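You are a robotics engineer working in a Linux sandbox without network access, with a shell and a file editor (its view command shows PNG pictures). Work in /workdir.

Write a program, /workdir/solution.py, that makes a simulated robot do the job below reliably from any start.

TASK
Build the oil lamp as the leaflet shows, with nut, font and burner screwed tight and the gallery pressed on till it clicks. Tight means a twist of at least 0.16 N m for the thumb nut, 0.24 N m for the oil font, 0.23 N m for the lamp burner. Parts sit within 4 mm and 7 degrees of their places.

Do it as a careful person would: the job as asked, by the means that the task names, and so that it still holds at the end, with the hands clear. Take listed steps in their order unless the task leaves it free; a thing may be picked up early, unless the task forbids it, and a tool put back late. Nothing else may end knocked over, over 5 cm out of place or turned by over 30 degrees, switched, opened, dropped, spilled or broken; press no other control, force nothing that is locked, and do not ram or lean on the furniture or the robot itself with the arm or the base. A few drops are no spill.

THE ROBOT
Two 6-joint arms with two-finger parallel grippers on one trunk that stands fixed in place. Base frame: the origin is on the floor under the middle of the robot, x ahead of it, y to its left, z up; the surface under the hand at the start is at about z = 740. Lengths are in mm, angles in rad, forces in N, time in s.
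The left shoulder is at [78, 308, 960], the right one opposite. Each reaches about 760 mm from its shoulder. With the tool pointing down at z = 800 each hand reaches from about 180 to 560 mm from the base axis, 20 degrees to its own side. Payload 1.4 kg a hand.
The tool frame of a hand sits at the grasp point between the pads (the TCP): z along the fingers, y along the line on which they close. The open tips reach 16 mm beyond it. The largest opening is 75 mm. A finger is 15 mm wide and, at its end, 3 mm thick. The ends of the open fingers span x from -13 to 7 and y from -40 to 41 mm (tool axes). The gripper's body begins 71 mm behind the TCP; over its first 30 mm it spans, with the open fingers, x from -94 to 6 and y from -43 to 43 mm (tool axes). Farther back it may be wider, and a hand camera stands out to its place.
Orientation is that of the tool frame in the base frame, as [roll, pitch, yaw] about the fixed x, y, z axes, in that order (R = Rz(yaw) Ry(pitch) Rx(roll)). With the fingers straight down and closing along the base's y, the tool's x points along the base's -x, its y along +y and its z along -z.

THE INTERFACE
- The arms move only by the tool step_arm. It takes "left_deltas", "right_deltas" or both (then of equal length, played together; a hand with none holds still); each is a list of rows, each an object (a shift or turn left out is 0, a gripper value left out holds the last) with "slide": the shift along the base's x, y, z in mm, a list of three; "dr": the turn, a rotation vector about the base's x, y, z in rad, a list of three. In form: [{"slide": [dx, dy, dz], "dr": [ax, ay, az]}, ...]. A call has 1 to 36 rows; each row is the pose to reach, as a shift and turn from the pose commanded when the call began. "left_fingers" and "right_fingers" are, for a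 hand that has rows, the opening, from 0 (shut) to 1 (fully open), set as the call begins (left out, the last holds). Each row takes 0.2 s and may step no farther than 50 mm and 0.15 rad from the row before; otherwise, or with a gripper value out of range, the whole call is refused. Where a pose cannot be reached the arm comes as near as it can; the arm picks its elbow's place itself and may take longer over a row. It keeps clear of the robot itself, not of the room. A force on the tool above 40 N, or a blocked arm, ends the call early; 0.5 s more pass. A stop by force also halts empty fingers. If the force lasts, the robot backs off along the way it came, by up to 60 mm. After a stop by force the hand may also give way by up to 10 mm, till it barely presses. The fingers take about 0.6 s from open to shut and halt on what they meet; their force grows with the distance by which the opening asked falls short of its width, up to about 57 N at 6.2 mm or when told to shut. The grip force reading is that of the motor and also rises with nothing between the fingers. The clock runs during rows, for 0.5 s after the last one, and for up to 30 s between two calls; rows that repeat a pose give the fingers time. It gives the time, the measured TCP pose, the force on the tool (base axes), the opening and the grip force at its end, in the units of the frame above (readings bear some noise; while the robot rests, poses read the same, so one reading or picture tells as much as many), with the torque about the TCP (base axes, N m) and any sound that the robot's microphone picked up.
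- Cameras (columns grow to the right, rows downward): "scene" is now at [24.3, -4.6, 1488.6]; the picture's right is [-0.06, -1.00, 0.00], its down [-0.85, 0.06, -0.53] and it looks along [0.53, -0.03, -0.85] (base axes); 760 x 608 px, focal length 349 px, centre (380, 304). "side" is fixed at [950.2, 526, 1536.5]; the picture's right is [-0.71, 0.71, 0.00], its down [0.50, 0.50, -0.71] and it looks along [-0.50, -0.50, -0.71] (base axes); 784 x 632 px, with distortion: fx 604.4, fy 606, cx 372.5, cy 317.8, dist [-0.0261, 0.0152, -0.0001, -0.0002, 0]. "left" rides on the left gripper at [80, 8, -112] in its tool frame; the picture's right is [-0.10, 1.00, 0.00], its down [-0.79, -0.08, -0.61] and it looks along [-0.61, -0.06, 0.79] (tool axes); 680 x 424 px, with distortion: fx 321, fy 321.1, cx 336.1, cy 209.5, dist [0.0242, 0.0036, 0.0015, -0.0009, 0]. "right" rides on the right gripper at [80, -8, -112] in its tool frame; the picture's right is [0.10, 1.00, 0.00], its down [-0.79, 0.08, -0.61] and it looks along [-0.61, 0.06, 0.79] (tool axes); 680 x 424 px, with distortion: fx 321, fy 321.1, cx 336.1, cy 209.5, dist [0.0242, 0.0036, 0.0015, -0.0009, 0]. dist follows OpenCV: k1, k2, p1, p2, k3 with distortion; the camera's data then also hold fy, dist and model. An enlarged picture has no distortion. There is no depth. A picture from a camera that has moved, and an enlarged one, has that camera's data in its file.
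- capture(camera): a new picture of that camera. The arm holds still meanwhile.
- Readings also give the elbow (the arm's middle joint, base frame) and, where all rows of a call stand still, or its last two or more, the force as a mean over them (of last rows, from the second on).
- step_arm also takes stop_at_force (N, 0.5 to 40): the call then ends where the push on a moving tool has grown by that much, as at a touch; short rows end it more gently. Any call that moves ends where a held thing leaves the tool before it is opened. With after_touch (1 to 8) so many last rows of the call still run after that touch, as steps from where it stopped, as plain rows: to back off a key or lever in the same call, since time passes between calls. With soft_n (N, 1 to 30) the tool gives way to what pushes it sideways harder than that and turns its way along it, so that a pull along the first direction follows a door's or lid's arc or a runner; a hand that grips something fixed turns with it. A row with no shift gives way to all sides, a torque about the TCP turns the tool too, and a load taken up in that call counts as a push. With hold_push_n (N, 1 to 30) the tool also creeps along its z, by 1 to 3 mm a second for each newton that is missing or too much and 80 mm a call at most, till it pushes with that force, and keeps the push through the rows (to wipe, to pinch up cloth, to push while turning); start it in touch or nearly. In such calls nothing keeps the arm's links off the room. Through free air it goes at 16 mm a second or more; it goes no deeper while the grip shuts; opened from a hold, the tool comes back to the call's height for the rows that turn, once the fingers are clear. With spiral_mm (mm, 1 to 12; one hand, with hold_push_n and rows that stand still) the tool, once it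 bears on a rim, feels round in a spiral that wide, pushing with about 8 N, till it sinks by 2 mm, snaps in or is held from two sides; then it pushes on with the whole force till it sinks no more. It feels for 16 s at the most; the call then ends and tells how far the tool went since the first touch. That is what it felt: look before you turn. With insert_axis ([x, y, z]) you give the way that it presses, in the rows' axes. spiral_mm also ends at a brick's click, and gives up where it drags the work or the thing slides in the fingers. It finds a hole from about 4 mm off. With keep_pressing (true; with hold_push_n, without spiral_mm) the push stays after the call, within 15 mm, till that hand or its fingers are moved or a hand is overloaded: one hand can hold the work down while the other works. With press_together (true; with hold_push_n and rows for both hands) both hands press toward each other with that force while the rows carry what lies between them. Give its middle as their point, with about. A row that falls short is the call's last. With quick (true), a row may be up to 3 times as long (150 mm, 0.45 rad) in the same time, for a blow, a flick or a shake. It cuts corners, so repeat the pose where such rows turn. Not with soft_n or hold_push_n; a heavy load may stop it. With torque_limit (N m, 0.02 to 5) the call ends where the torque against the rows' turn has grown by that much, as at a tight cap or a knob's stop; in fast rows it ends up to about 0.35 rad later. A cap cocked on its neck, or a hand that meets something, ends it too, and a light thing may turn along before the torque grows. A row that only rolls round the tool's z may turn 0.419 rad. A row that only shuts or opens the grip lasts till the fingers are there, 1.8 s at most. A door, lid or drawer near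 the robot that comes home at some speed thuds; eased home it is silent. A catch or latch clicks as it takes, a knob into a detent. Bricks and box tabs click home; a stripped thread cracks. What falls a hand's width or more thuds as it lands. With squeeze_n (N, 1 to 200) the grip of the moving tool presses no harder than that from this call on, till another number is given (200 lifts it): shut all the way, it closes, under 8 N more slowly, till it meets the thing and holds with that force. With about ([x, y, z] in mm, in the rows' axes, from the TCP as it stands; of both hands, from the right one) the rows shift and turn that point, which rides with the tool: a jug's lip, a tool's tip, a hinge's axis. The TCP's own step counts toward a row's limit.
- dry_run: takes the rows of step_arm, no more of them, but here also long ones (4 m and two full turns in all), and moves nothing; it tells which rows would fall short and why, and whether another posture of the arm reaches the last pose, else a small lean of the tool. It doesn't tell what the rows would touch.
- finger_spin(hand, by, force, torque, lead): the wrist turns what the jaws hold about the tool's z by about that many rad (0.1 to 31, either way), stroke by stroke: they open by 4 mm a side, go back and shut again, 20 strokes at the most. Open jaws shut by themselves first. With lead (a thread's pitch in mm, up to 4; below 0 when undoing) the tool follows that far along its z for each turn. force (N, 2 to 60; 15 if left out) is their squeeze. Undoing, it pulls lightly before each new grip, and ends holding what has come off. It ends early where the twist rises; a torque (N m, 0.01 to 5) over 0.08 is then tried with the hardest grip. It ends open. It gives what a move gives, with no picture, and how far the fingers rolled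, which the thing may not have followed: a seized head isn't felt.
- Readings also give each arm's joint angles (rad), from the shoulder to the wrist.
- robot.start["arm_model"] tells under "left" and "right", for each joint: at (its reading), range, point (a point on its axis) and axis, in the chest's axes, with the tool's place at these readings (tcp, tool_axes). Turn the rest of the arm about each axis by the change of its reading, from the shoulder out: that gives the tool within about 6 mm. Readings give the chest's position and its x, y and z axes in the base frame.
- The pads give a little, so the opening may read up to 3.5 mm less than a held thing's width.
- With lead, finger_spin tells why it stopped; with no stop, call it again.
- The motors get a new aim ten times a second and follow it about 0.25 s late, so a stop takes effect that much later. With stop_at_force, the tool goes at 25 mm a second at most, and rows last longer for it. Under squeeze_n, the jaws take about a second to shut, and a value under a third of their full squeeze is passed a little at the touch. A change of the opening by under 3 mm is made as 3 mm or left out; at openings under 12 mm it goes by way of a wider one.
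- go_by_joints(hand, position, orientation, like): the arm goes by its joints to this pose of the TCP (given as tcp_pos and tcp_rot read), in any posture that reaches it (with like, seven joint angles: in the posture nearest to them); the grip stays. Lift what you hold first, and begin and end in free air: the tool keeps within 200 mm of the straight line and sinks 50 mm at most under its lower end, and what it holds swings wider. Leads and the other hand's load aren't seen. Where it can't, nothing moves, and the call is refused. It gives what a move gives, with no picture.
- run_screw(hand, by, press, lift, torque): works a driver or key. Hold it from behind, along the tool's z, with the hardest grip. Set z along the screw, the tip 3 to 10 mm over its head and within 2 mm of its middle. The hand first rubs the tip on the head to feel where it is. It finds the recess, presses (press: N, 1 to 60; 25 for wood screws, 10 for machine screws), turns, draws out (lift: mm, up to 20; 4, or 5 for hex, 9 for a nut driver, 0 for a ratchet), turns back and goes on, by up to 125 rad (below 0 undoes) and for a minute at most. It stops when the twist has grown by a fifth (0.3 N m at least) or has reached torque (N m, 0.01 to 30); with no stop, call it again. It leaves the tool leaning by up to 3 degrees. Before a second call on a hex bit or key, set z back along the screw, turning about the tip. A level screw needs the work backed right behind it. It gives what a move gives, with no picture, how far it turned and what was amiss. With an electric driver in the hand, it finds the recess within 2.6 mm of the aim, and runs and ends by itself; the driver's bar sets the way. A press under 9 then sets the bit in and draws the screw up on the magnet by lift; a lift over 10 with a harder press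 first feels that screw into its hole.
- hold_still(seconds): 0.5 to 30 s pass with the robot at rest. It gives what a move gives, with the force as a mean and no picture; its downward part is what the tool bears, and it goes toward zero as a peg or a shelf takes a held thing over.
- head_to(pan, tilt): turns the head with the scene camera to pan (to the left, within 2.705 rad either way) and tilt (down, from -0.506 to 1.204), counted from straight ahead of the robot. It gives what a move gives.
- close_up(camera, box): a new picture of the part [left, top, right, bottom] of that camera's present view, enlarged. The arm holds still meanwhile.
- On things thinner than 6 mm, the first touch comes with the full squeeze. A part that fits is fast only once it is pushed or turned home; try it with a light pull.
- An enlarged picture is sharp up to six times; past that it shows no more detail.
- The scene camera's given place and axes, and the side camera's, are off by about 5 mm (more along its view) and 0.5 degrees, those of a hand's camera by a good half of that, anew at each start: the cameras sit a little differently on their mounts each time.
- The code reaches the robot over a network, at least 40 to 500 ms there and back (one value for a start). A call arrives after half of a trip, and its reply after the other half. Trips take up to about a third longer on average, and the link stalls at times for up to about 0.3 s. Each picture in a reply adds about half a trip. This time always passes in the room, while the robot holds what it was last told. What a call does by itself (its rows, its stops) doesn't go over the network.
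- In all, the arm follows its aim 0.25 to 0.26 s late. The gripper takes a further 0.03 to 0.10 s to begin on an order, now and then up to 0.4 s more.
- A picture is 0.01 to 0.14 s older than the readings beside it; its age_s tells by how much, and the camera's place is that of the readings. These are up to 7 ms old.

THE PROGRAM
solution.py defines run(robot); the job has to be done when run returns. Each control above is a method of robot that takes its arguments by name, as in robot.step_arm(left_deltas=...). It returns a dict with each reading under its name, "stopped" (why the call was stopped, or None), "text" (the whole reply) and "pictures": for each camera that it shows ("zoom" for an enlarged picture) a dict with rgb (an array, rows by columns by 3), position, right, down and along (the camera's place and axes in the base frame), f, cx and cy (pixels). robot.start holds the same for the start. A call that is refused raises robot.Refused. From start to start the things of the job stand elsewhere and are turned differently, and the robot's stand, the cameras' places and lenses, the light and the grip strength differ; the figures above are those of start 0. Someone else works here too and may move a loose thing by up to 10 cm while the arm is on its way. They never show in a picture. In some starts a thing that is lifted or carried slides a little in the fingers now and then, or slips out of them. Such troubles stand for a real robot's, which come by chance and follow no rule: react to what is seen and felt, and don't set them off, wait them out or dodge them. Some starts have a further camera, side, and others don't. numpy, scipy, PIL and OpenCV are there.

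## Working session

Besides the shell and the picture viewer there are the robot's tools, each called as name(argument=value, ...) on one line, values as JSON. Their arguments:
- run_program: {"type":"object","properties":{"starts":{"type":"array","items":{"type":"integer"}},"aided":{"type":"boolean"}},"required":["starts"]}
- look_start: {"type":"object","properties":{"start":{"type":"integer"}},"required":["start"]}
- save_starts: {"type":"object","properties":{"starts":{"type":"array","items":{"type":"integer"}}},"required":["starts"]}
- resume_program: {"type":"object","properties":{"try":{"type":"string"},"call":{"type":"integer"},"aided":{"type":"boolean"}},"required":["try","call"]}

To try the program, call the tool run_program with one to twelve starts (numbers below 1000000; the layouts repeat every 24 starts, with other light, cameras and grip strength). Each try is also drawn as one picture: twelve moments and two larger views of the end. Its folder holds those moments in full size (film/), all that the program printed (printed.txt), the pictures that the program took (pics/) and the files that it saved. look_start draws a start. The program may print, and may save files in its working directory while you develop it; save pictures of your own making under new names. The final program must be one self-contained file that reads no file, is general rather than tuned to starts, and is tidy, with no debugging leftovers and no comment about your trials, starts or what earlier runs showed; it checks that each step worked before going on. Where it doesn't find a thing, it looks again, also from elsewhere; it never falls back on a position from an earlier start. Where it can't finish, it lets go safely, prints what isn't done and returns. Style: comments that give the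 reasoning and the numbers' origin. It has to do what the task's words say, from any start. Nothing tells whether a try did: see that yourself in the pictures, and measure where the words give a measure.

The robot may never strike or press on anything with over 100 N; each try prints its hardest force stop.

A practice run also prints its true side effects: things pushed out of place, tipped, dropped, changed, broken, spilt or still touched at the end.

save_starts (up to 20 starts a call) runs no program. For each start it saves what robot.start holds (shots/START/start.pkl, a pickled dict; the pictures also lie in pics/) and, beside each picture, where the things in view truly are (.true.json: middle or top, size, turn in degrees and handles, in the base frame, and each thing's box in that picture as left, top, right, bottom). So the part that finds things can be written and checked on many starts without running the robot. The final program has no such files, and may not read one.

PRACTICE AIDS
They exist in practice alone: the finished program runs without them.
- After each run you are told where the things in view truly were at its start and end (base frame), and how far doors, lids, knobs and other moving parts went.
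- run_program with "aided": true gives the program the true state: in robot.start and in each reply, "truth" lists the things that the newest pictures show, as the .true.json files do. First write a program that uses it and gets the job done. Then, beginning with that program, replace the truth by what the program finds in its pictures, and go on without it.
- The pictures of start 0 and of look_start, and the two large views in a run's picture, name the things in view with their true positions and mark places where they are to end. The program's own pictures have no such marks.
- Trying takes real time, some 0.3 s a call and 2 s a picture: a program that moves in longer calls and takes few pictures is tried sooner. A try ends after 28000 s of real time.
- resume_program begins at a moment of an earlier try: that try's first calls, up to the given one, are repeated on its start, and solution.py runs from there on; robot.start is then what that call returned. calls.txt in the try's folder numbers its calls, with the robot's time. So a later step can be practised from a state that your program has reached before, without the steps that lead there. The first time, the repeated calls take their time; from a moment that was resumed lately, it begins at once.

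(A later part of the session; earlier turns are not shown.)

```bash
cd /workdir && cat src/0*.py 2>/dev/null; cat src/1_geometry.py src/2_shapes.py
```

```text
"""Builds the oil lamp of the leaflet with the two-armed robot.

The arms are soft and their readings are off by degrees, while the parts fit to a millimetre or
two. So all is done by sight: the outline of each part is matched to the edges in the pictures,
and one Kalman filter keeps the poses of the things together with the errors of the arms and
cameras. One hand works, the other watches from the side.

The base is first set down midway before the robot, where both arms can reach the top of the
finished lamp. Then each part is fetched, put on, screwed or pressed, and checked. Whatever is
not where it should be is looked for again, and stood upright if it has fallen.

Units are mm, rad, N and N m; a pose is a 4 x 4 matrix.
"""
from copy import deepcopy
from functools import cached_property, partial

import cv2
import numpy as np
from scipy.sparse.csgraph import dijkstra
from scipy.spatial import ConvexHull
from scipy.spatial.distance import cdist
from scipy.spatial.transform import Rotation

DEG = np.pi / 180
TABLE = 740.0
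SIDE = {'left': 1, 'right': -1}
OTHER = {'left': 'right', 'right': 'left'}
EYE = np.eye(4)


class Trouble(Exception):
    """A step did not go as planned; the robot has to look again before it goes on."""


# ---------------------------------------------------------------------------- geometry

def rot(vector):
    return cv2.Rodrigues(np.array(vector, float))[0]


def rotvec(R):
    return Rotation.from_matrix(R).as_rotvec()


def axis_turn(k, angle):
    """The rotation about the k-th axis. Like most of what follows, it also takes arrays."""
    R = np.zeros(np.shape(angle) + (3, 3))
    i, j, c, s = (k + 1) % 3, (k + 2) % 3, np.cos(angle), np.sin(angle)
    R[..., k, k], R[..., i, i], R[..., j, j], R[..., i, j], R[..., j, i] = 1, c, c, -s, s
    return R


rx, ry, rz = [partial(axis_turn, k) for k in range(3)]


def pose(R, p=0):
    T = np.zeros(np.broadcast_shapes(R.shape[:-2], np.shape(p)[:-1]) + (4, 4))
    T[..., :3, :3], T[..., :3, 3], T[..., 3, 3] = R, p, 1
    return T


def shift(p):
    return pose(EYE[:3, :3], p)


def up(dz):
    return shift(np.multiply.outer(dz, EYE[2, :3]))


def spin(angle):
    return pose(rz(angle))


def inv(T):
    return pose(T[:3, :3].T, -T[:3, :3].T @ T[:3, 3])


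def apply(T, points):
    return np.asarray(points) @ T[:3, :3].T + T[:3, 3]


def norm(v):
    return np.linalg.norm(v, axis=-1)


def unit(v):
    return v / np.maximum(norm(v), 1e-9)[..., None]


def step_of(x):
    """The pose of a small step x = [turn, shift]."""
    return pose(rot(x[:3]), x[3:])


def nudge(T, x):
    """T turned about its own origin and shifted, both in the outer axes."""
    return pose(rot(x[:3]) @ T[:3, :3], T[:3, 3] + x[3:])


def difference(T, T0):
    """The nudge that takes T0 to T."""
    return np.r_[rotvec(T[:3, :3] @ T0[:3, :3].T), T[:3, 3] - T0[:3, 3]]


def twists(p, R=EYE[:3, :3]):
    """As columns, the spatial twists of turning about p and of shifting, along the axes R."""
    B = np.zeros((6, 6))
    B[:3, :3] = B[3:, 3:] = R
    B[3:, :3] = np.cross(p, R.T).T
    return B


def yaw_of(T):
    return np.arctan2(T[1, 0], T[0, 0])


def tilt_of(T):
    return np.arccos(np.clip(T[..., 2, 2], -1, 1))


def level(T):
    """T stood upright, with its turn about the vertical kept."""
    return pose(rz(np.arctan2(T[1, 0] - T[0, 1], T[0, 0] + T[1, 1])), T[:3, 3])


def wrap(angle):
    return (angle + np.pi) % (2 * np.pi) - np.pi


def joined(rows, last):
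    """The rows with one more column."""
    shape = np.broadcast_shapes(np.shape(rows)[:-1], np.shape(last))
    return np.concatenate([np.broadcast_to(rows, shape + np.shape(rows)[-1:]),
                           np.broadcast_to(last, shape)[..., None]], -1)


def grid(*values):
    """Each combination of the values, as a row."""
    return np.stack(np.meshgrid(*values, indexing='ij'), -1).reshape(-1, len(values))


# ---------------------------------------------------------------------------- the arms' build

# Link lengths and joint ranges as in robot.start['arm_model'], without its idle third joint.
UPPER_ARM, FOREARM, CRANK, WRIST_LINK = 264.0, np.hypot(245, 60), np.arctan2(60, 245), 74.0
WRIST = np.array([-44.0, 0, -166.3])
LOWEST = np.array([-2.58, -1.536, CRANK + 0.12, -1.536, -1.536, -2.059])
HIGHEST = np.array([2.58, 2.059, 3.054, 1.536, 1.536, 2.059])
# N m per rad, measured as the joints' lag behind their command under known loads.
STIFFNESS = np.array([80.0, 80, 80, 10, 10, 10])


def shoulder(hand):
    return np.array([60.0, 300 * SIDE[hand], 960])


def linkage(hand, q):
    """The tool's pose, and a point on each joint's axis with that axis."""
    pan, lift, elbow, pitch, yaw, roll = np.moveaxis(q, -1, 0)
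    Z = rz(pan)
    p1 = shoulder(hand) + 20 * Z[..., 0]
    p2 = p1 + UPPER_ARM * (Z @ ry(lift))[..., 2]
    p3 = p2 + FOREARM * (Z @ ry(lift + elbow - CRANK))[..., 2]
    R3 = Z @ ry(lift + elbow + pitch)
    p4 = p3 + WRIST_LINK * R3[..., 2]
    R = R3 @ rx(yaw) @ rz(roll)
    axes = np.stack([Z[..., 2], Z[..., 1], Z[..., 1], Z[..., 1], R3[..., 0], R[..., 2]], -2)
    return pose(R, p4 - R @ WRIST), np.stack([shoulder(hand) + 0 * p1, p1, p2, p3, p4, p4], -2), axes


def forward(hand, q):
    return linkage(hand, q)[0]


def inverse(hand, T):
    """The joint angles of a tool pose, elbow up. If it is too far, the elbow is straight."""
    x, y, z = np.moveaxis(T[..., :3, 3] + T[..., :3, :3] @ WRIST - shoulder(hand), -1, 0)
    pan = np.arctan2(y, x)
    M = rz(-pan) @ T[..., :3, :3]
    pitch = np.arctan2(M[..., 0, 2], M[..., 2, 2]) % (2 * np.pi)
    out, high = np.hypot(x, y) - 20 - WRIST_LINK * np.sin(pitch), z - WRIST_LINK * np.cos(pitch)
    c = np.clip((out ** 2 + high ** 2 - UPPER_ARM ** 2 - FOREARM ** 2) / (2 * UPPER_ARM * FOREARM), -1, 1)
    bend = np.arccos(c)
    lift = np.arctan2(out, high) - np.arctan2(FOREARM * np.sin(bend), UPPER_ARM + FOREARM * c)
    return np.stack([pan, lift, bend + CRANK, pitch - lift - bend - CRANK,
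                     np.arcsin(np.clip(-M[..., 1, 2], -1, 1)), np.arctan2(M[..., 1, 0], M[..., 1, 1])], -1)


def in_range(q, margin=0.05):
    return ((q > LOWEST + margin) & (q < HIGHEST - margin)).all(-1)


def joint_torques(hand, q, force, point):
    """What a force on a point of the tool does to each joint."""
    T, P, A = linkage(hand, q)
    return np.cross(A, apply(T, point) - P) @ force / 1000


def weight_torques(T, P, A):
    """The same for the arm's own weight; rough masses do, as their effect is calibrated."""
    middles = np.vstack([P[0], (P[1:4] + P[2:5]) / 2, P[4], apply(T, [-30, 0, -110])])
    kg = np.array([0, 1.2, 0.9, 0.45, 0.4, 0.8])
    moments = np.array([kg[j:] @ (middles[j:] - P[j]) for j in range(6)])
    return (np.cross(moments, [0, 0, -9.81e-3]) * A).sum(1)


def heading(hand, point):
    d = point[:2] - shoulder(hand)[:2]
    return np.arctan2(d[1], d[0])


def distance(hand, point):
    return norm(point[..., :2] - shoulder(hand)[:2])


def lean(azimuth, tilt):
    """The fingers pointing down, tilted toward an azimuth, and closing on a level line."""
    return rz(azimuth) @ ry(np.pi - tilt)


def azimuth_of(tool):
    return np.arctan2(-tool[0, 1], tool[1, 1])


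# ---------------------------------------------------------------------------- shapes

class Turned:
    """A body of revolution. Its profile runs counter-clockwise in (r, z); a third number marks
    a corner that is rounded and shows no line."""

    def __init__(self, profile):
        self.p = np.array([v[:2] for v in profile], float)
        self.sharp = np.array([len(v) == 2 for v in profile])
        self.d = np.roll(self.p, -1, 0) - self.p
        self.n = unit(np.c_[self.d[:, 1], -self.d[:, 0]])
        self.corner_n = unit(self.n + np.roll(self.n, 1, 0))
        self.faces = np.flatnonzero(2 * self.p[:, 0] + self.d[:, 0] > 0)
        self.centre = np.array([0, 0, (self.p[:, 1].max() + self.p[:, 1].min()) / 2])
        self.reach = norm(self.p - self.centre[1:]).max()
        self.points = self.swing(self.p, np.arange(4)[:, None] * np.pi / 2).reshape(-1, 3)

    @staticmethod
    def swing(flat, angle):
        """Profile points or normals, turned about the axis."""
        return np.stack(np.broadcast_arrays(flat[..., 0] * np.cos(angle), flat[..., 0] * np.sin(angle),
                                            flat[..., 1]), -1)

    def along(self, i, spacing):
        count = max(1, round(norm(self.d[i]) / spacing))
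        return self.p[i] + (np.arange(count)[:, None] + 0.5) / count * self.d[i]

    def edges(self, eye, spacing):
        """Points of the lines that show from the eye, with their tangents and surface normals."""
        out = []
        rho, azimuth = np.hypot(eye[0], eye[1]), np.arctan2(eye[1], eye[0])
        for i, (r, z) in enumerate(self.p):
            if r > 0:
                count = max(12, int(2 * np.pi * r / spacing))
                a = (np.arange(count) + 0.5) * 2 * np.pi / count
                toward = np.c_[rho * np.cos(a) - r, np.full(count, eye[2] - z)]
                before, after = toward @ self.n[i - 1] > 0, toward @ self.n[i] > 0
                a = azimuth + a[before | after if self.sharp[i] else before != after]
                out.append((self.swing(self.p[i], a), self.swing(EYE[0, :2], a + np.pi / 2),
                            self.swing(self.corner_n[i], a)))
            nr, nz = self.n[i]
            grazing = nr * r - nz * (eye[2] - z)
            if i in self.faces and abs(grazing) < abs(nr) * rho:
                points = self.along(i, spacing)
                for sign in (1, -1):
                    a = np.full(len(points), azimuth + sign * np.arccos(grazing / (nr * rho)))
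                    out.append((self.swing(points, a), self.swing(unit(self.d[i]), a),
                                self.swing(self.n[i], a)))
        return [np.vstack(column) for column in zip(*out)]

    def hides(self, X, eye):
        """Which of the sight lines from the points X to the eye cut one of its cones."""
        D = eye - X
        p, d, n = self.p[self.faces], self.d[self.faces], self.n[self.faces]
        A, B, C = [(u[:, :2] * v[:, :2]).sum(1)[:, None] for u, v in ((D, D), (X, D), (X, X))]
        e, g, m = (n * p).sum(1) - n[:, 1] * X[:, 2:], -n[:, 1] * D[:, 2:], n[:, 0] ** 2
        a, b, c = m * A - g * g, m * B - e * g, m * C - e * e
        square = np.where(m < 1e-9, 0, b * b - a * c)
        hit = np.zeros(len(X), bool)
        for sign in (1, -1):
            t = (sign * np.sqrt(np.abs(square)) - b) / np.where(np.abs(a) < 1e-9, 1e-9, a)
            r = np.sqrt(np.abs(A * t * t + 2 * B * t + C)) - p[:, 0]
            z = X[:, 2:] + t * D[:, 2:] - p[:, 1]
            share = (r * d[:, 0] + z * d[:, 1]) / (d * d).sum(1)
            hit |= ((square >= 0) & (t > 0) & (t < 1) & (share >= 0) & (share <= 1)
                    & (np.abs(r * n[:, 0] + z * n[:, 1]) < 0.05)).any(1)
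        return hit

    def skin(self, spacing):
        """Points all over the surface, with their normals."""
        out = []
        for i in self.faces:
            for point in self.along(i, spacing):
                a = np.linspace(0, 2 * np.pi, max(4, int(2 * np.pi * point[0] / spacing)), False)
                out.append(np.c_[self.swing(point, a + i), self.swing(self.n[i], a + i)])
        return np.vstack(out)

    @cached_property
    def distances(self):
        """The distance to it over (r, z) in half millimetres; z begins 80 mm below its foot."""
        outside = np.ones((680, 300), np.uint8)
        cv2.fillPoly(outside, [np.round((self.p + [0, 80]) * 32).astype(np.int32)], 0, shift=4)
        return cv2.distanceTransform(outside, cv2.DIST_L2, cv2.DIST_MASK_PRECISE) / 2

    def gap(self, X):
        return self.distances[(2 * X[:, 2] + 160.5).clip(0, 679).astype(int),
                              (2 * np.hypot(X[:, 0], X[:, 1]) + 0.5).clip(0, 299).astype(int)]


class Convex:
    """The convex body round some points."""

    def __init__(self, points):
        self.points = np.array(points, float)
        self.planes = ConvexHull(self.points).equations
        self.centre = (self.points.min(0) + self.points.max(0)) / 2
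        self.reach = norm(self.points - self.centre).max()

    def hides(self, X, eye):
        height = X @ self.planes[:, :3].T + self.planes[:, 3]
        rate = (eye - X) @ self.planes[:, :3].T
        t = -height / np.where(np.abs(rate) < 1e-9, 1e-9, rate)
        return np.where(rate < 0, t, 0).max(1).clip(0) < np.where(rate > 0, t, 1).min(1).clip(None, 1)


class Box(Convex):
    """A box round the origin; core holds its half sides."""

    def __init__(self, *sides):
        self.core = np.array(sides) / 2
        super().__init__((np.array(list(np.ndindex(2, 2, 2))) * 2 - 1) * self.core)

    def along(self, k, spacing):
        count = max(1, round(2 * self.core[k] / spacing))
        return ((np.arange(count) + 0.5) * 2 / count - 1) * self.core[k]

    def edges(self, eye, spacing):
        out = []
        for k in range(3):
            axis, run = EYE[k, :3], self.along(k, spacing)[:, None]
            for corner in self.points[self.points[:, k] > 0] * (1 - axis):
                out.append((corner + run * axis, 0 * run + axis, 0 * run + unit(np.sign(corner))))
        return [np.vstack(column) for column in zip(*out)]

    def skin(self, spacing):
        out = []
        for k in range(3):
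            face = np.insert(grid(*[self.along(j, spacing) for j in range(3) if j != k]), k, 0, 1)
            out += [np.c_[face + side * self.core, 0 * face + side] for side in (EYE[k, :3], -EYE[k, :3])]
        return np.vstack(out)

    def gap(self, X):
        return norm((np.abs(X) - self.core).clip(0))


def turned(*profile):
    return Turned(profile), EYE


def slab(depth, width, height, T=EYE):
    return Box(depth, width, height), T @ up(height / 2)


def bar(start, end, radius, azimuth=0.0):
    """A round bar between two points (r, z) of the half plane at an azimuth."""
    d = np.subtract(end, start)
    shape = Turned([(0, 0), (radius, 0), (radius, norm(d)), (0, norm(d))])
    return shape, spin(azimuth) @ pose(ry(np.arctan2(*d)), [start[0], 0, start[1]])


class Grip:
    """Where the pads close: at a height on the part, over a width, so deep along the tool's z,
    and on its axis or on a wall that far out."""

    def __init__(self, height, width, depth, out=0.0):
        self.height, self.width, self.out = height, width, out
        self.point = np.array([1.0, 0, depth])      # the pads' middle lies at x = 1
        self.opening = min(75, width + 16)

    def tool(self, T, azimuth, tilt):
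        """The tool's pose that takes a part at T."""
        R = lean(azimuth, tilt)
        return pose(R, apply(T, [0, 0, self.height]) + self.out * R[..., 1] - R @ self.point)


class Part:
    """A thing's shape and how to handle it. Its frame has z along its axis, from its foot.

    seat is the height of its foot over the table in the finished lamp, mouth the height at
    which it begins to go on. period is the turn after which it looks the same, 0 if it is round.
    """

    def __init__(self, pieces, colours, grips=(), seat=0.0, mouth=168.0, kg=0.0, squeeze=200,
                 period=0.0, reversible=False):
        self.pieces, self.colours, self.grips = pieces, colours.split(), grips
        self.seat, self.mouth, self.kg, self.squeeze = seat, mouth, kg, squeeze
        self.period, self.reversible = period, reversible
        self.body = [(shape, P) for shape, P in pieces if P[2, 2] > 0.8]
        self.trim = [(shape, P) for shape, P in pieces if P[2, 2] <= 0.8]       # spokes, knob
        corners = np.vstack([apply(P, shape.points) for shape, P in pieces])
        self.height, self.radius = corners[:, 2].max(), norm(corners[:, :2]).max()
        self.middle = np.array([0, 0, self.height / 2])
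        self.reach = norm(corners - self.middle).max()
        self.spacing = np.clip(self.reach / 6, 3, 10)
        self.skin = self.surface(self.spacing)
        # The centre of mass, as an integral over the surface (Gauss), and its height over the
        # table for each degree of tilt: the part comes to rest in the dips of that curve.
        z, nz = self.surface(self.spacing / 3)[:, [2, 5]].T
        self.mass_centre = np.array([0, 0, (z * z * nz).sum() / (2 * z * nz).sum()])
        rim = np.vstack([apply(P, shape.points) for shape, P in self.body]) - self.mass_centre
        tilts = np.arange(181)[:, None] * DEG
        self.rise = (norm(rim[:, :2]) * np.sin(tilts) - rim[:, 2] * np.cos(tilts)).max(1)

    def surface(self, spacing):
        skins = [(shape.skin(spacing), P) for shape, P in self.pieces]
        return np.vstack([np.c_[apply(P, s[:, :3]), s[:, 3:] @ P[:3, :3].T] for s, P in skins])

    def resting_tilt(self, tilt):
        """The tilt at which it comes to rest when it is let go at a tilt."""
        k = round(tilt / DEG)
        while True:
            lower = min(range(max(0, k - 2), min(181, k + 3)), key=lambda j: self.rise[j])
            if self.rise[lower] >= self.rise[k]:
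                return k * DEG
            k = lower

    def lying(self, R, xy=(0, 0), floor=TABLE):
        """Its pose when it is turned by R and touches the floor, its centre of mass over xy."""
        height = np.interp(tilt_of(R) / DEG, np.arange(181), self.rise)
        return pose(R, joined(xy, floor + height) - R @ self.mass_centre)


def wall_grips(height, thickness, depth, radius):
    return [Grip(height, thickness, depth, side * radius) for side in (1, -1)]


# The profiles were measured in close pictures from several sides, the seats and mouths on the
# built lamp, the weights from the arm's sag. The parts stand in the leaflet's order. Low parts
# are held by the fingers' last 6 mm, to keep the tips off what lies below.
PARTS = {
    'base': Part([slab(130, 130, 20), turned((0, 20), (4, 20), (4, 165), (2, 168), (0, 168))],
                 'green brass', [Grip(135, 8, 0)], kg=0.75, period=np.pi / 2),
    'dome': Part([turned((4.5, 0), (28, 0), (28, 8.8), (20.2, 16), (11, 19.5, 0), (4.5, 20))],
                 'brass', [Grip(7.5, 56, 10.5)], seat=20, squeeze=30),
    'black ring': Part([turned((4.5, 0), (10, 0, 0), (17, 2), (17, 12), (10, 14, 0), (4.5, 14))],
                       'dark', [Grip(8, 34, 10.5)], seat=40, squeeze=30, reversible=True),
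    'stem': Part([turned((4.5, 0), (13.4, 0), (19.9, 7.1, 0), (19.9, 17.8, 0), (11.5, 32.2, 0),
                         (13.1, 38), (4.5, 38))],
                 'pale', [Grip(13, 40, 7)], seat=54, squeeze=30),
    'brass ring': Part([turned((4.5, 0), (8, 0, 0), (14, 2), (14, 10), (8, 12, 0), (4.5, 12))],
                       'brass', [Grip(7.5, 28, 10.5)], seat=92, squeeze=30, reversible=True),
    'bead': Part([turned((4.5, 0), (12.1, 0), (18.7, 6.2), (18.7, 17.8), (12.1, 24), (4.5, 24))],
                 'green', [Grip(12, 37.4, 8)], seat=104, squeeze=30, reversible=True),
    'cup': Part([turned((4.5, 0), (13, 0), (25, 6.7), (25, 14.1), (4.5, 14.1))],
                'brass', [Grip(10, 50, 10)], seat=128, squeeze=30),
    'nut': Part([turned((4.4, 0), (14, 0), (14, 12), (4.4, 12))],
                'pale blue', [Grip(7.5, 28, 10.5)], seat=143, reversible=True),
    'font': Part([turned((0, 0), (17.3, 0), (17.3, 5), (30.8, 13.2, 0), (33.2, 17.4, 0), (36, 27.4),
                         (33.2, 36.8, 0), (30.6, 42.8, 0), (21.4, 50, 0), (13.5, 50), (13.5, 71),
                         (12.6, 72), (9.4, 72), (9.4, 60), (0, 60))],
                 'pale brass', [Grip(62, 27, 8)], seat=156, kg=0.3),
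    'holder': Part([turned((14.2, 0), (21.2, 0), (21.2, 11.8), (14.2, 11.8)),
                    turned((52.2, 15.2), (62.8, 15.2), (62.8, 25.7), (61.1, 25.7), (58.8, 17.7),
                           (52.2, 17.7))]
                   + [bar(*ends, 1.5, (45 + 90 * k) * DEG) for k in range(4)
                      for ends in (((21, 6), (39, 6)), ((39, 6), (53, 15)))],
                   'brass', [Grip(8, 42.4, 10.5)] + wall_grips(22.5, 3, 12.5, 61.5),
                   seat=206, mouth=228, period=np.pi / 2),
    'burner': Part([turned((0, 0), (19.7, 0), (19.7, 16.2), (6, 16.2), (6, 39), (5.3, 41.5),
                           (4.1, 41.5), (4.1, 20), (0, 20)),
                    bar((19.7, 10), (29.5, 10), 1.3), bar((29.5, 10), (32.3, 10), 5.2)],
                   'brass', [Grip(10, 39.4, 9)], seat=218, mouth=228, period=2 * np.pi),
    'wick': Part([turned((6.5, 0), (9.1, 0), (9.1, 24), (6.5, 24))],
                 'pale', [Grip(16, 18.2, 9)], seat=234, mouth=259.5, squeeze=8, reversible=True),
    'gallery': Part([turned((10, 0), (24.2, 0), (24.2, 22), (22.6, 22), (22.6, 8), (10, 8))],
                    'copper', [Grip(14, 48.4, 8)], seat=234, mouth=258, squeeze=30),
    'spreader': Part([turned((0, 0), (2.7, 0), (2.7, 13.3), (7, 13.3), (7, 25.5), (9.1, 25.5),
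                             (9.1, 27.5), (0, 27.5))],
                     'pale blue', [Grip(25, 18.2, 9)], seat=245, mouth=259.5, squeeze=15),
    'chimney': Part([turned((17.7, 0), (19.7, 0), (19.7, 14, 0), (22.5, 26, 0), (22.5, 34.5, 0),
                            (15.9, 57, 0), (15.9, 112.2), (13.8, 112.2), (13.8, 57, 0), (17.7, 14, 0))],
                    'pale blue', [Grip(90, 31.8, 0)], seat=242, mouth=256, squeeze=30),
    'shade': Part([turned((54, 0), (57.2, 0), (57.2, 11.3), (52.4, 32.1, 0), (41.2, 51.3, 0),
                          (29.1, 61), (29.1, 76), (25.9, 76), (25.9, 58), (54, 11.3, 0))],
                  'pale', [Grip(69, 58.2, 9)] + wall_grips(6, 3.2, 9, 55.6), seat=224, mouth=231.7),
    'crown': Part([turned((22.1, 0), (24.5, 0), (24.5, 7), (29.8, 7), (29.8, 19), (27.3, 19))],
                  'brass', [Grip(14.5, 59.6, 10.5)], seat=293, mouth=300, squeeze=30),
    'block': Part([slab(50, 50, 20)], 'wood', period=np.pi / 2),
    'leaflet': Part([slab(4, 424, 303, pose(ry(31 * DEG)))], 'pale', period=2 * np.pi),
}
ORDER = [name for name, part in PARTS.items() if part.seat]

# The gripper, from the task's figures and its own camera's pictures: (z, thickness, back edge)
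# along a finger, whose front edge runs at x = 7.
FINGER_SECTIONS = np.array([(-62, 25, -62), (-18, 11, -30), (16, 3.5, -5)])
FINGER = Convex([(x, y, z) for z, thick, back in FINGER_SECTIONS for x in (7, back) for y in (0, thick)])
PALM = Convex([(x, y, z) for x in (-94, 6) for y in (-43, 43) for z in (-62, -88)])
MOTOR = Turned([(0, 0), (29, 0), (29, 100), (0, 100)])
LINKS = [Turned([(0, -20), (40, -20), (40, length + 20), (0, length + 20)])
         for length in (UPPER_ARM, FOREARM, WRIST_LINK)]


def hand_pieces(width):
    return [(FINGER, shift([0, width / 2, 0])), (PALM, EYE), (MOTOR, shift([-44, 0, -190])),
            (FINGER, shift([0, -width / 2, 0]) @ np.diag([1.0, -1, 1, 1]))]


def arm_pieces(hand, q):
    _, joints, axes = linkage(hand, q)
    runs = unit(joints[2:5] - joints[1:4])
    return [(link, pose(np.c_[np.cross(axes[1], run), axes[1], run], start))
            for link, run, start in zip(LINKS, runs, joints[1:])]
```

```bash
cd /workdir && cat src/3_vision.py src/4_world.py
```

```text
# ---------------------------------------------------------------------------- pictures

class View:
    """One picture, free of distortion, with the pose that the robot states for its camera."""

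    def __init__(self, camera, stated, f, c, rgb):
        self.camera, self.stated, self.f, self.c, self.rgb = camera, stated, f, c, rgb
        self.size = np.array(rgb.shape[1::-1])
        self.smaller = {}

    @classmethod
    def of(cls, camera, picture):
        axes = np.array([picture['right'], picture['down'], picture['along']]).T
        f = np.array([picture['f'], picture.get('fy', picture['f'])])
        c = np.array([picture['cx'], picture['cy']]) - 0.5      # pixel 0 spans 0 to 1
        rgb = np.ascontiguousarray(picture['rgb'])
        if 'dist' in picture:
            rgb = cv2.undistort(rgb, np.array([[f[0], 0, c[0]], [0, f[1], c[1]], [0, 0, 1]]),
                                np.array(picture['dist'], float))
        return cls(camera, pose(Rotation.from_matrix(axes).as_matrix(), picture['position']), f, c, rgb)

    def coarse(self, part, depth):
        """A copy in which a part that far off reaches about 28 pixels from its middle. Then a
        search may turn it in steps of TURN_STEP, whatever its size."""
        level = round(np.log(part.reach * self.f[0] / max(depth, 60) / 28) / np.log(1.5))
        if level > 0 and level not in self.smaller:
            size = (self.size / 1.5 ** level).astype(int)
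            scale = size / self.size
            self.smaller[level] = View(self.camera, self.stated, self.f * scale, (self.c + 0.5) * scale - 0.5,
                                       cv2.resize(self.rgb, size.tolist(), interpolation=cv2.INTER_AREA))
        return self.smaller.get(level, self)

    def project(self, X):
        return X[..., :2] / np.maximum(X[..., 2:], 1) * self.f + self.c

    def inside(self, X, border=4):
        uv = self.project(X)
        return (X[..., 2] > 20) & ((uv > border) & (uv < self.size - 1 - border)).all(-1)

    def sample(self, image, X):
        u, v = np.round(self.project(X)).astype(int).clip(0, self.size - 1).T
        return image[v, u]

    @cached_property
    def gradient(self):
        """Of the logarithm, so that shade doesn't weaken an edge, in units of the grain."""
        image = cv2.GaussianBlur(np.log(self.rgb.astype(np.float32) + 40), (0, 0), 0.9)
        gx, gy = cv2.Sobel(image, -1, 1, 0, scale=1 / 8), cv2.Sobel(image, -1, 0, 1, scale=1 / 8)
        grain = max(float(np.median(norm(gx[::3, ::3]))), 0.002)
        return gx / grain, gy / grain

    @cached_property
    def edge_maps(self):
        """For 12 directions, how surely an edge faces that way, from 0 to 1, a little spread."""
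        gx, gy = self.gradient
        xx, xy, yy = (gx * gx).sum(2), (gx * gy).sum(2), (gy * gy).sum(2)
        maps = []
        for a in np.arange(12) * np.pi / 12:
            c, s = float(np.cos(a)), float(np.sin(a))
            share = (c * c * xx + 2 * c * s * xy + s * s * yy) / (xx + yy + 9)
            maps.append(cv2.GaussianBlur(np.square(np.square(share)), (0, 0), 1.3))
        maps = np.array(maps)
        maps[:, [0, -1]] = maps[:, :, [0, -1]] = 0
        return maps


def unhidden(X, pieces):
    """Which of the points no piece hides; all in the camera's frame."""
    seen = np.ones(len(X), bool)
    for shape, T in pieces:
        centre = apply(T, shape.centre)
        near = seen & (norm(np.cross(unit(X), centre)) < shape.reach)
        if near.any():
            back = inv(T)
            seen[near] = ~shape.hides(apply(back, X[near]), back[:3, 3])
    return seen


def placed(pieces, T):
    return [(shape, T @ P) for shape, P in pieces]


class Outline:
    """The lines of some pieces that a view should show: points X in the camera's frame, and the
    lines' normals in the picture. The thing is at T, and others may hide it."""

    def __init__(self, view, pieces, T, others=(), most=150):
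        self.view, self.T = view, T
        pieces = placed(pieces, T)
        spacing = 4 * max(norm(T[:3, 3]), 60) / view.f[0]      # 4 pixels
        found = []
        for shape, P in pieces:
            X, tangent, normal = shape.edges(inv(P)[:3, 3], spacing)
            found.append((apply(P, X), tangent @ P[:3, :3].T, normal @ P[:3, :3].T))
        X, tangent, normal = [np.vstack(column) for column in zip(*found)]
        keep = np.flatnonzero(view.inside(X))
        keep = keep[::len(keep) // (2 * most) + 1]
        keep = keep[unhidden(X[keep] + 0.15 * normal[keep], pieces + list(others))]
        self.X = X[keep]
        self.uv = view.project(self.X)
        run = unit(view.project(self.X + 0.05 * tangent[keep]) - self.uv)
        self.normal = np.c_[run[:, 1], -run[:, 0]]

    def __len__(self):
        return len(self.X)

    def scan(self, shifts, maps=None):
        """How well the outline lies on edges after each of many shifts in space."""
        maps = self.view.edge_maps if maps is None else maps
        width, height = self.view.size
        X, shifts = self.X.astype(np.float32), shifts.astype(np.float32)
        scale = 1 / np.maximum(X[:, 2] + shifts[:, 2:], 1)
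        u, v = [((X[:, k] + shifts[:, k, None]) * scale * float(self.view.f[k]) + float(self.view.c[k] + 0.5))
                .clip(0, self.view.size[k] - 1).astype(np.int32) for k in (0, 1)]
        facing = np.round(np.arctan2(self.normal[:, 1], self.normal[:, 0]) * 12 / np.pi).astype(int) % 12
        return maps.take((facing * height + v) * width + u).mean(1)

    def slopes(self, X, normal):
        """Pixels along the normals per nudge of the thing."""
        a = normal * self.view.f / X[:, 2:]
        g = np.c_[a, -(a * X[:, :2]).sum(1) / X[:, 2]]
        return np.c_[np.cross(X - self.T[:3, 3], g), g]

    def match(self, tolerance):
        """Pairs each point with the edge across it, within about so many pixels. Gives the share
        of points that have one, and the normal equations of the nudge that lays them on it."""
        tolerance = max(tolerance, 0.12 * self.view.f[0] / norm(self.T[:3, 3]))     # the profiles' error
        reach = np.ceil(2.2 * tolerance) + 1
        offsets = np.arange(-reach, reach + 1)
        at = (self.uv[:, None] + offsets[:, None] * self.normal[:, None]).astype(np.float32)
        gx, gy = [cv2.remap(g, at[..., 0], at[..., 1], cv2.INTER_LINEAR) for g in self.view.gradient]
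        nx, ny = self.normal[:, 0, None, None], self.normal[:, 1, None, None]
        across, askew = norm(gx * nx + gy * ny), norm(gy * nx - gx * ny)[:, 1:-1]
        left, mid, right = across[:, :-2], across[:, 1:-1], across[:, 2:]
        peak = (mid > left) & (mid >= right) & (mid > 2.2) & (askew < 0.45 * mid + 0.7)
        vertex = offsets[1:-1] + 0.5 * (left - right) / np.minimum(left - 2 * mid + right, -1e-6)
        miss = np.where(peak, vertex, 0)
        weight = peak * mid / (mid + 4) * np.exp(-0.5 * (miss / tolerance) ** 2)
        best = np.arange(len(self)), weight.argmax(1)
        miss, weight = miss[best], weight[best]
        # Neighbours err alike, so an outline counts as 60 points at the most.
        A = self.slopes(self.X, self.normal)
        weighted = A.T * weight / (max(0.6, tolerance / 2) ** 2 * max(1, len(self) / 60))
        return (weight > 0.25).mean(), weighted @ A, weighted @ miss


TOLERANCES = (5, 3.5, 2.5, 1.8, 1.3, 1.0)       # pixels, from a rough start to a close fit
FEWEST_POINTS = 14
TURN_STEP = 0.13


# ---------------------------------------------------------------------------- what is where

# The errors of an arm, as they showed against things at known places: for each joint an offset,
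# a sag per N m, a backlash and a drift with the posture; then the pose of its foot and of its
# camera. Here are their usual values and their spread from start to start.
OFFSET, SAG, PLAY, DRIFT, FOOT, LENS = [slice(6 * k, 6 * k + 6) for k in range(6)]
DRIFT_SPREAD = np.array([0.05, 0.03, 0.04, 0.06, 0.07, 0.06]) * DEG
ARM_USUAL = np.r_[np.zeros(6), np.array([0, 0.05, 0.05, 0.3, 0.9, 0, 0.11, 0, 0, 0, 0.05, 0.04]) * DEG,
                  np.zeros(7), -0.8 * DEG, np.zeros(10)]
ARM_SPREAD = np.r_[np.array([1.5, 1, 1, 2.5, 2.5, 2.5, 0, 0.03, 0.06, 0.2, 0.5, 0,
                             0.04, 0.02, 0.02, 0.02, 0.04, 0.03]) * DEG, DRIFT_SPREAD,
                   0.5 * DEG, 0.6 * DEG, 0, 10, 10, 4, [0.3 * DEG] * 3, [3] * 3]


class World:
    """An extended Kalman filter over the errors of the arms and cameras and the poses of the
    things. A thing's pose is kept in the frame of what bears it: the table (None), a hand or
    the base. So a held part and the lamp are known to each other far better than to the room."""

    def __init__(self, mounts):
        self.mount = mounts
        self.slot, count = {}, 0
        for key in [*SIDE, 'scene', *PARTS]:
            self.slot[key] = slice(count, count + (36 if key in SIDE else 6))
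            count = self.slot[key].stop
        self.P = np.zeros((count, count))
        self.error = {hand: ARM_USUAL.copy() for hand in SIDE} | {'scene': np.zeros(6)}
        self.local, self.parent = {}, {}
        self.q, self.width = {}, {}
        self.play = {hand: np.zeros(6) for hand in SIDE}
        for hand in SIDE:
            self.widen(hand, ARM_SPREAD)
        self.widen('scene', [0.6 * DEG] * 3 + [7] * 3)

    def widen(self, key, spread):
        self.P[self.slot[key], self.slot[key]] += np.diag(np.square(spread))

    def loosen(self, name, tilt=0.0, turn=0.0, side=0.0, axial=0.0):
        """Allows for a thing having moved, in its own axes."""
        self.widen(name, [tilt, tilt, turn * bool(PARTS[name].period), side, side, axial])

    def stray(self, name, across, high=0.0):
        """Allows for a thing having moved across the table, however it lies."""
        axes = self.pose(name)[:3, :3]
        self.P[self.slot[name], self.slot[name]][3:, 3:] += axes.T @ np.diag([across, across, high]) ** 2 @ axes

    def forget(self, name):
        self.P[self.slot[name]] = self.P[:, self.slot[name]] = 0
        self.local.pop(name, None)
        self.parent.pop(name, None)

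    def put(self, name, T, parent=None, **spread):
        local = inv(self.pose(parent)) @ T
        self.forget(name)
        self.local[name], self.parent[name] = local, parent
        self.loosen(name, **spread)

    def borne_by(self, parent):
        return [name for name in self.local if self.parent[name] == parent]

    def move_arm(self, hand, q):
        """Takes a new reading: the backlash changes sides, and the drift is drawn anew in part."""
        step = q - self.q.get(hand, q)
        self.q[hand] = q
        self.play[hand] = np.clip(self.play[hand] - step / 0.002, -1, 1)
        kept = np.exp(-np.abs(step) / 0.05 - norm(step) / 0.5)
        self.error[hand][DRIFT] *= kept
        k = self.slot[hand].start + np.arange(36)[DRIFT]
        self.P[k] *= kept[:, None]
        self.P[:, k] *= kept
        self.P[k, k] += (1 - kept ** 2) * DRIFT_SPREAD ** 2

    def load_torques(self, hand, q):
        return sum((joint_torques(hand, q, [0, 0, -9.81 * PARTS[name].kg],
                                  apply(self.local[name], PARTS[name].mass_centre))
                    for name in self.borne_by(hand)), np.zeros(6))

    def foot(self, hand):
        p = shoulder(hand) - [0, 0, 40]
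        return shift(p) @ step_of(self.error[hand][FOOT]) @ shift(-p)

    def joint_error(self, hand, q):
        """True less read joint angles, and the torques that bend the arm."""
        e = self.error[hand]
        torques = weight_torques(*linkage(hand, q + e[OFFSET])) + self.load_torques(hand, q)
        return e[OFFSET] + e[SAG] * torques + e[PLAY] * self.play[hand] + e[DRIFT], torques

    def reading_for(self, hand, T):
        """The joint readings at which the tool truly is at T."""
        q = inverse(hand, inv(self.foot(hand)) @ T)
        return q - self.joint_error(hand, q - self.error[hand][OFFSET])[0]

    def pose(self, key):
        if key is None:
            return EYE
        if key in SIDE:
            return self.foot(key) @ forward(key, self.q[key] + self.joint_error(key, self.q[key])[0])
        return self.pose(self.parent[key]) @ self.local[key]

    def frame(self, key):
        """A pose, with its twist per unit of each entry of the state."""
        J = np.zeros((6, len(self.P)))
        if key is None:
            return EYE, J
        if key in SIDE:
            error, torques = self.joint_error(key, self.q[key])
            T, points, axes = linkage(key, self.q[key] + error)
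            foot = self.foot(key)
            points, axes = apply(foot, points), axes @ foot[:3, :3].T
            S = np.c_[axes, np.cross(points, axes)].T
            J[:, self.slot[key]][:, :30] = np.c_[S, S * torques, S * self.play[key], S,
                                                 twists(points[0] - [0, 0, 40])]
            return foot @ T, J
        T, J = self.frame(self.parent[key])
        T = T @ self.local[key]
        J[:, self.slot[key]] = twists(T[:3, 3], T[:3, :3])
        return T, J

    def camera(self, camera, stated=None):
        """The same for a camera; the head's stays put, and needs its stated pose."""
        if camera == 'scene':
            T, J = nudge(stated, self.error['scene']), self.frame(None)[1]
            J[:, self.slot['scene']] = twists(T[:3, 3])
            return T, J
        T, J = self.frame(camera)
        T = T @ self.mount[camera] @ step_of(self.error[camera][LENS])
        J[:, self.slot[camera]][:, LENS] = twists(T[:3, 3], T[:3, :3])
        return T, J

    def eye(self, view):
        return self.camera(view.camera, view.stated)[0]

    def screens(self, view):
        """By name, the pieces that can hide something, in the camera's frame."""
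        back = inv(self.eye(view))
        out = {hand: placed(hand_pieces(self.width[hand]), back @ self.pose(hand))
               + placed(arm_pieces(hand, self.q[hand]), back @ self.foot(hand)) for hand in SIDE}
        return out | {name: placed(PARTS[name].pieces, back @ self.pose(name))
                      for name in self.local if name != 'chimney'}

    def outlines(self, view, names, most):
        """For the things in sight: the outline, and its nudge per unit of the state."""
        C, Jc = self.camera(view.camera, view.stated)
        screens, out = self.screens(view), {}
        owners = np.array([key for key, pieces in screens.items() for _ in pieces])
        pieces = [piece for pieces in screens.values() for piece in pieces]
        centres = np.array([apply(T, shape.centre) for shape, T in pieces])
        spans = np.array([shape.reach for shape, _ in pieces]) / norm(centres)
        spans = np.where(spans < 1, np.arcsin(spans.clip(0, 1)), np.pi)
        for name in names:
            part = PARTS[name]
            T, J = self.frame(name)
            seen = inv(C) @ T
            middle = apply(seen, part.middle)
            if not view.inside(middle, -1.5 * part.reach * view.f[0] / max(middle[2], 20)):
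                continue
            apart = np.arccos((unit(centres) @ unit(middle)).clip(-1, 1))
            near = (apart < spans + np.arcsin(min(1, part.reach / norm(middle)))) & (owners != name)
            outline = Outline(view, part.pieces, seen, [pieces[k] for k in np.flatnonzero(near)], most)
            if len(outline) >= FEWEST_POINTS:
                out[name] = outline, np.linalg.solve(twists(T[:3, 3], C[:3, :3]), J - Jc)
        return out

    def pair_up(self, view, names):
        """Finds each outline roughly, in as wide a window as its uncertainty asks for. Of the
        likely places it takes those that agree best with one error of the camera."""
        found, sure = [], []
        for name, (outline, J) in self.outlines(view, names, 50).items():
            middle = outline.X.mean(0)
            H = outline.slopes(np.array([middle, middle]), np.eye(2)) @ J
            spread = np.sqrt(np.diag(H @ self.P @ H.T).max())
            if spread < 2:
                sure.append(name)
            span = np.arange(0, min(3.2 * spread + 5, 160), 2.0)
            moves = grid(*[np.r_[-span[:0:-1], span]] * 2)
            score = outline.scan(np.c_[moves * middle[2] / view.f, 0 * moves[:, 0]])
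            score = (score - min(np.median(score), 0.15)) * min(1, len(outline) / 50) ** 0.5
            square = score.reshape(2 * len(span) - 1, -1).astype(np.float32)
            peaks = np.flatnonzero((square == cv2.dilate(square, np.ones((3, 3)))).ravel()
                                   & (score > max(0.1, score.max() / 2)))
            peaks = peaks[np.argsort(-score[peaks])[:25]]
            if len(peaks):
                found.append((name, H, moves[peaks], score[peaks], 1.5 + 0.02 * np.ptp(outline.uv, axis=0).max()))
        if not found:
            return sure, []
        found.sort(key=lambda entry: -entry[3][0])
        H = np.vstack([entry[1] for entry in found])
        prior = H @ self.P @ H.T + np.diag(np.repeat([entry[4] for entry in found], 2) ** 2)
        seeds = sorted((-score, i, j) for i, entry in enumerate(found) for j, score in enumerate(entry[3][:3]))
        best = 0, []
        for _, first, choice in seeds[:20]:
            mean, C, total, pairs = np.zeros(len(H)), prior, 0, []
            for i in sorted(range(len(found)), key=lambda i: i != first):
                name, slopes, moves, scores, _ = found[i]
                k = slice(2 * i, 2 * i + 2)
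                weight, miss = np.linalg.inv(C[k, k]), moves - mean[k]
                chi = (miss @ weight * miss).sum(1)
                gain = np.where(chi < 16, scores - 0.012 * chi, -1)
                j = choice if i == first else gain.argmax()
                if gain[j] >= 0.1:
                    total += gain[j] ** 2
                    pairs.append((name, slopes / 2, moves[j] / 2))      # good to 2 pixels
                    K = C[:, k] @ weight
                    mean, C = mean + K @ miss[j], C - K @ C[k]
            if total > best[0]:
                best = total, pairs
        return list(dict.fromkeys([pair[0] for pair in best[1]] + sure)), [pair[1:] for pair in best[1]]

    def observe(self, view, names=None, rough=True):
        """Fits the state to a picture. Gives, for each thing that it should show, the share of
        the outline that lies on edges. Without rough, the outlines must begin nearly in place."""
        asked = names = list(self.local) if names is None else names
        errors, poses = {key: e.copy() for key, e in self.error.items()}, dict(self.local)

        def move_to(x):
            self.error = {key: e + x[self.slot[key]] for key, e in errors.items()}
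            self.local = {name: T @ step_of(x[self.slot[name]]) for name, T in poses.items()}

        def solve(rows, x):
            H = np.vstack([row[0] for row in rows])
            miss = np.concatenate([row[1] for row in rows]) + H @ x
            S = H @ self.P @ H.T + np.eye(len(miss))
            K = np.linalg.solve(S, H @ self.P).T
            move_to(K @ miss)
            return K @ miss, K @ H, miss @ np.linalg.solve(S, miss) / len(rows)

        x = np.zeros(len(self.P))
        if rough:
            names, rows = self.pair_up(view, names)
            if rows:
                x = solve(rows, x)[0]
        for tolerance in TOLERANCES:
            rows = []
            for name, (outline, J) in self.outlines(view, names, 150).items():
                share, information, pull = outline.match(tolerance)
                if share > 0.35:
                    # However sharp the fit, the shapes and lenses leave this much doubt.
                    doubt = np.r_[[0.002] * 3, 0.08, 0.08, 0.1 + 0.002 * outline.T[2, 3]]
                    C = np.linalg.inv(information + np.diag([0.1] * 3 + [1e-5] * 3))
                    whiten = np.linalg.inv(np.linalg.cholesky(C + np.diag(doubt ** 2)))
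                    rows.append((whiten @ J, whiten @ C @ pull))
            if not rows:
                move_to(0 * x)
                break
            x, gain, self.surprise = solve(rows, x)
        else:
            self.P = self.P - gain @ self.P
            self.P = (self.P + self.P.T) / 2
        return {name: outline.match(1.3)[0] for name, (outline, _) in self.outlines(view, asked, 150).items()}
```

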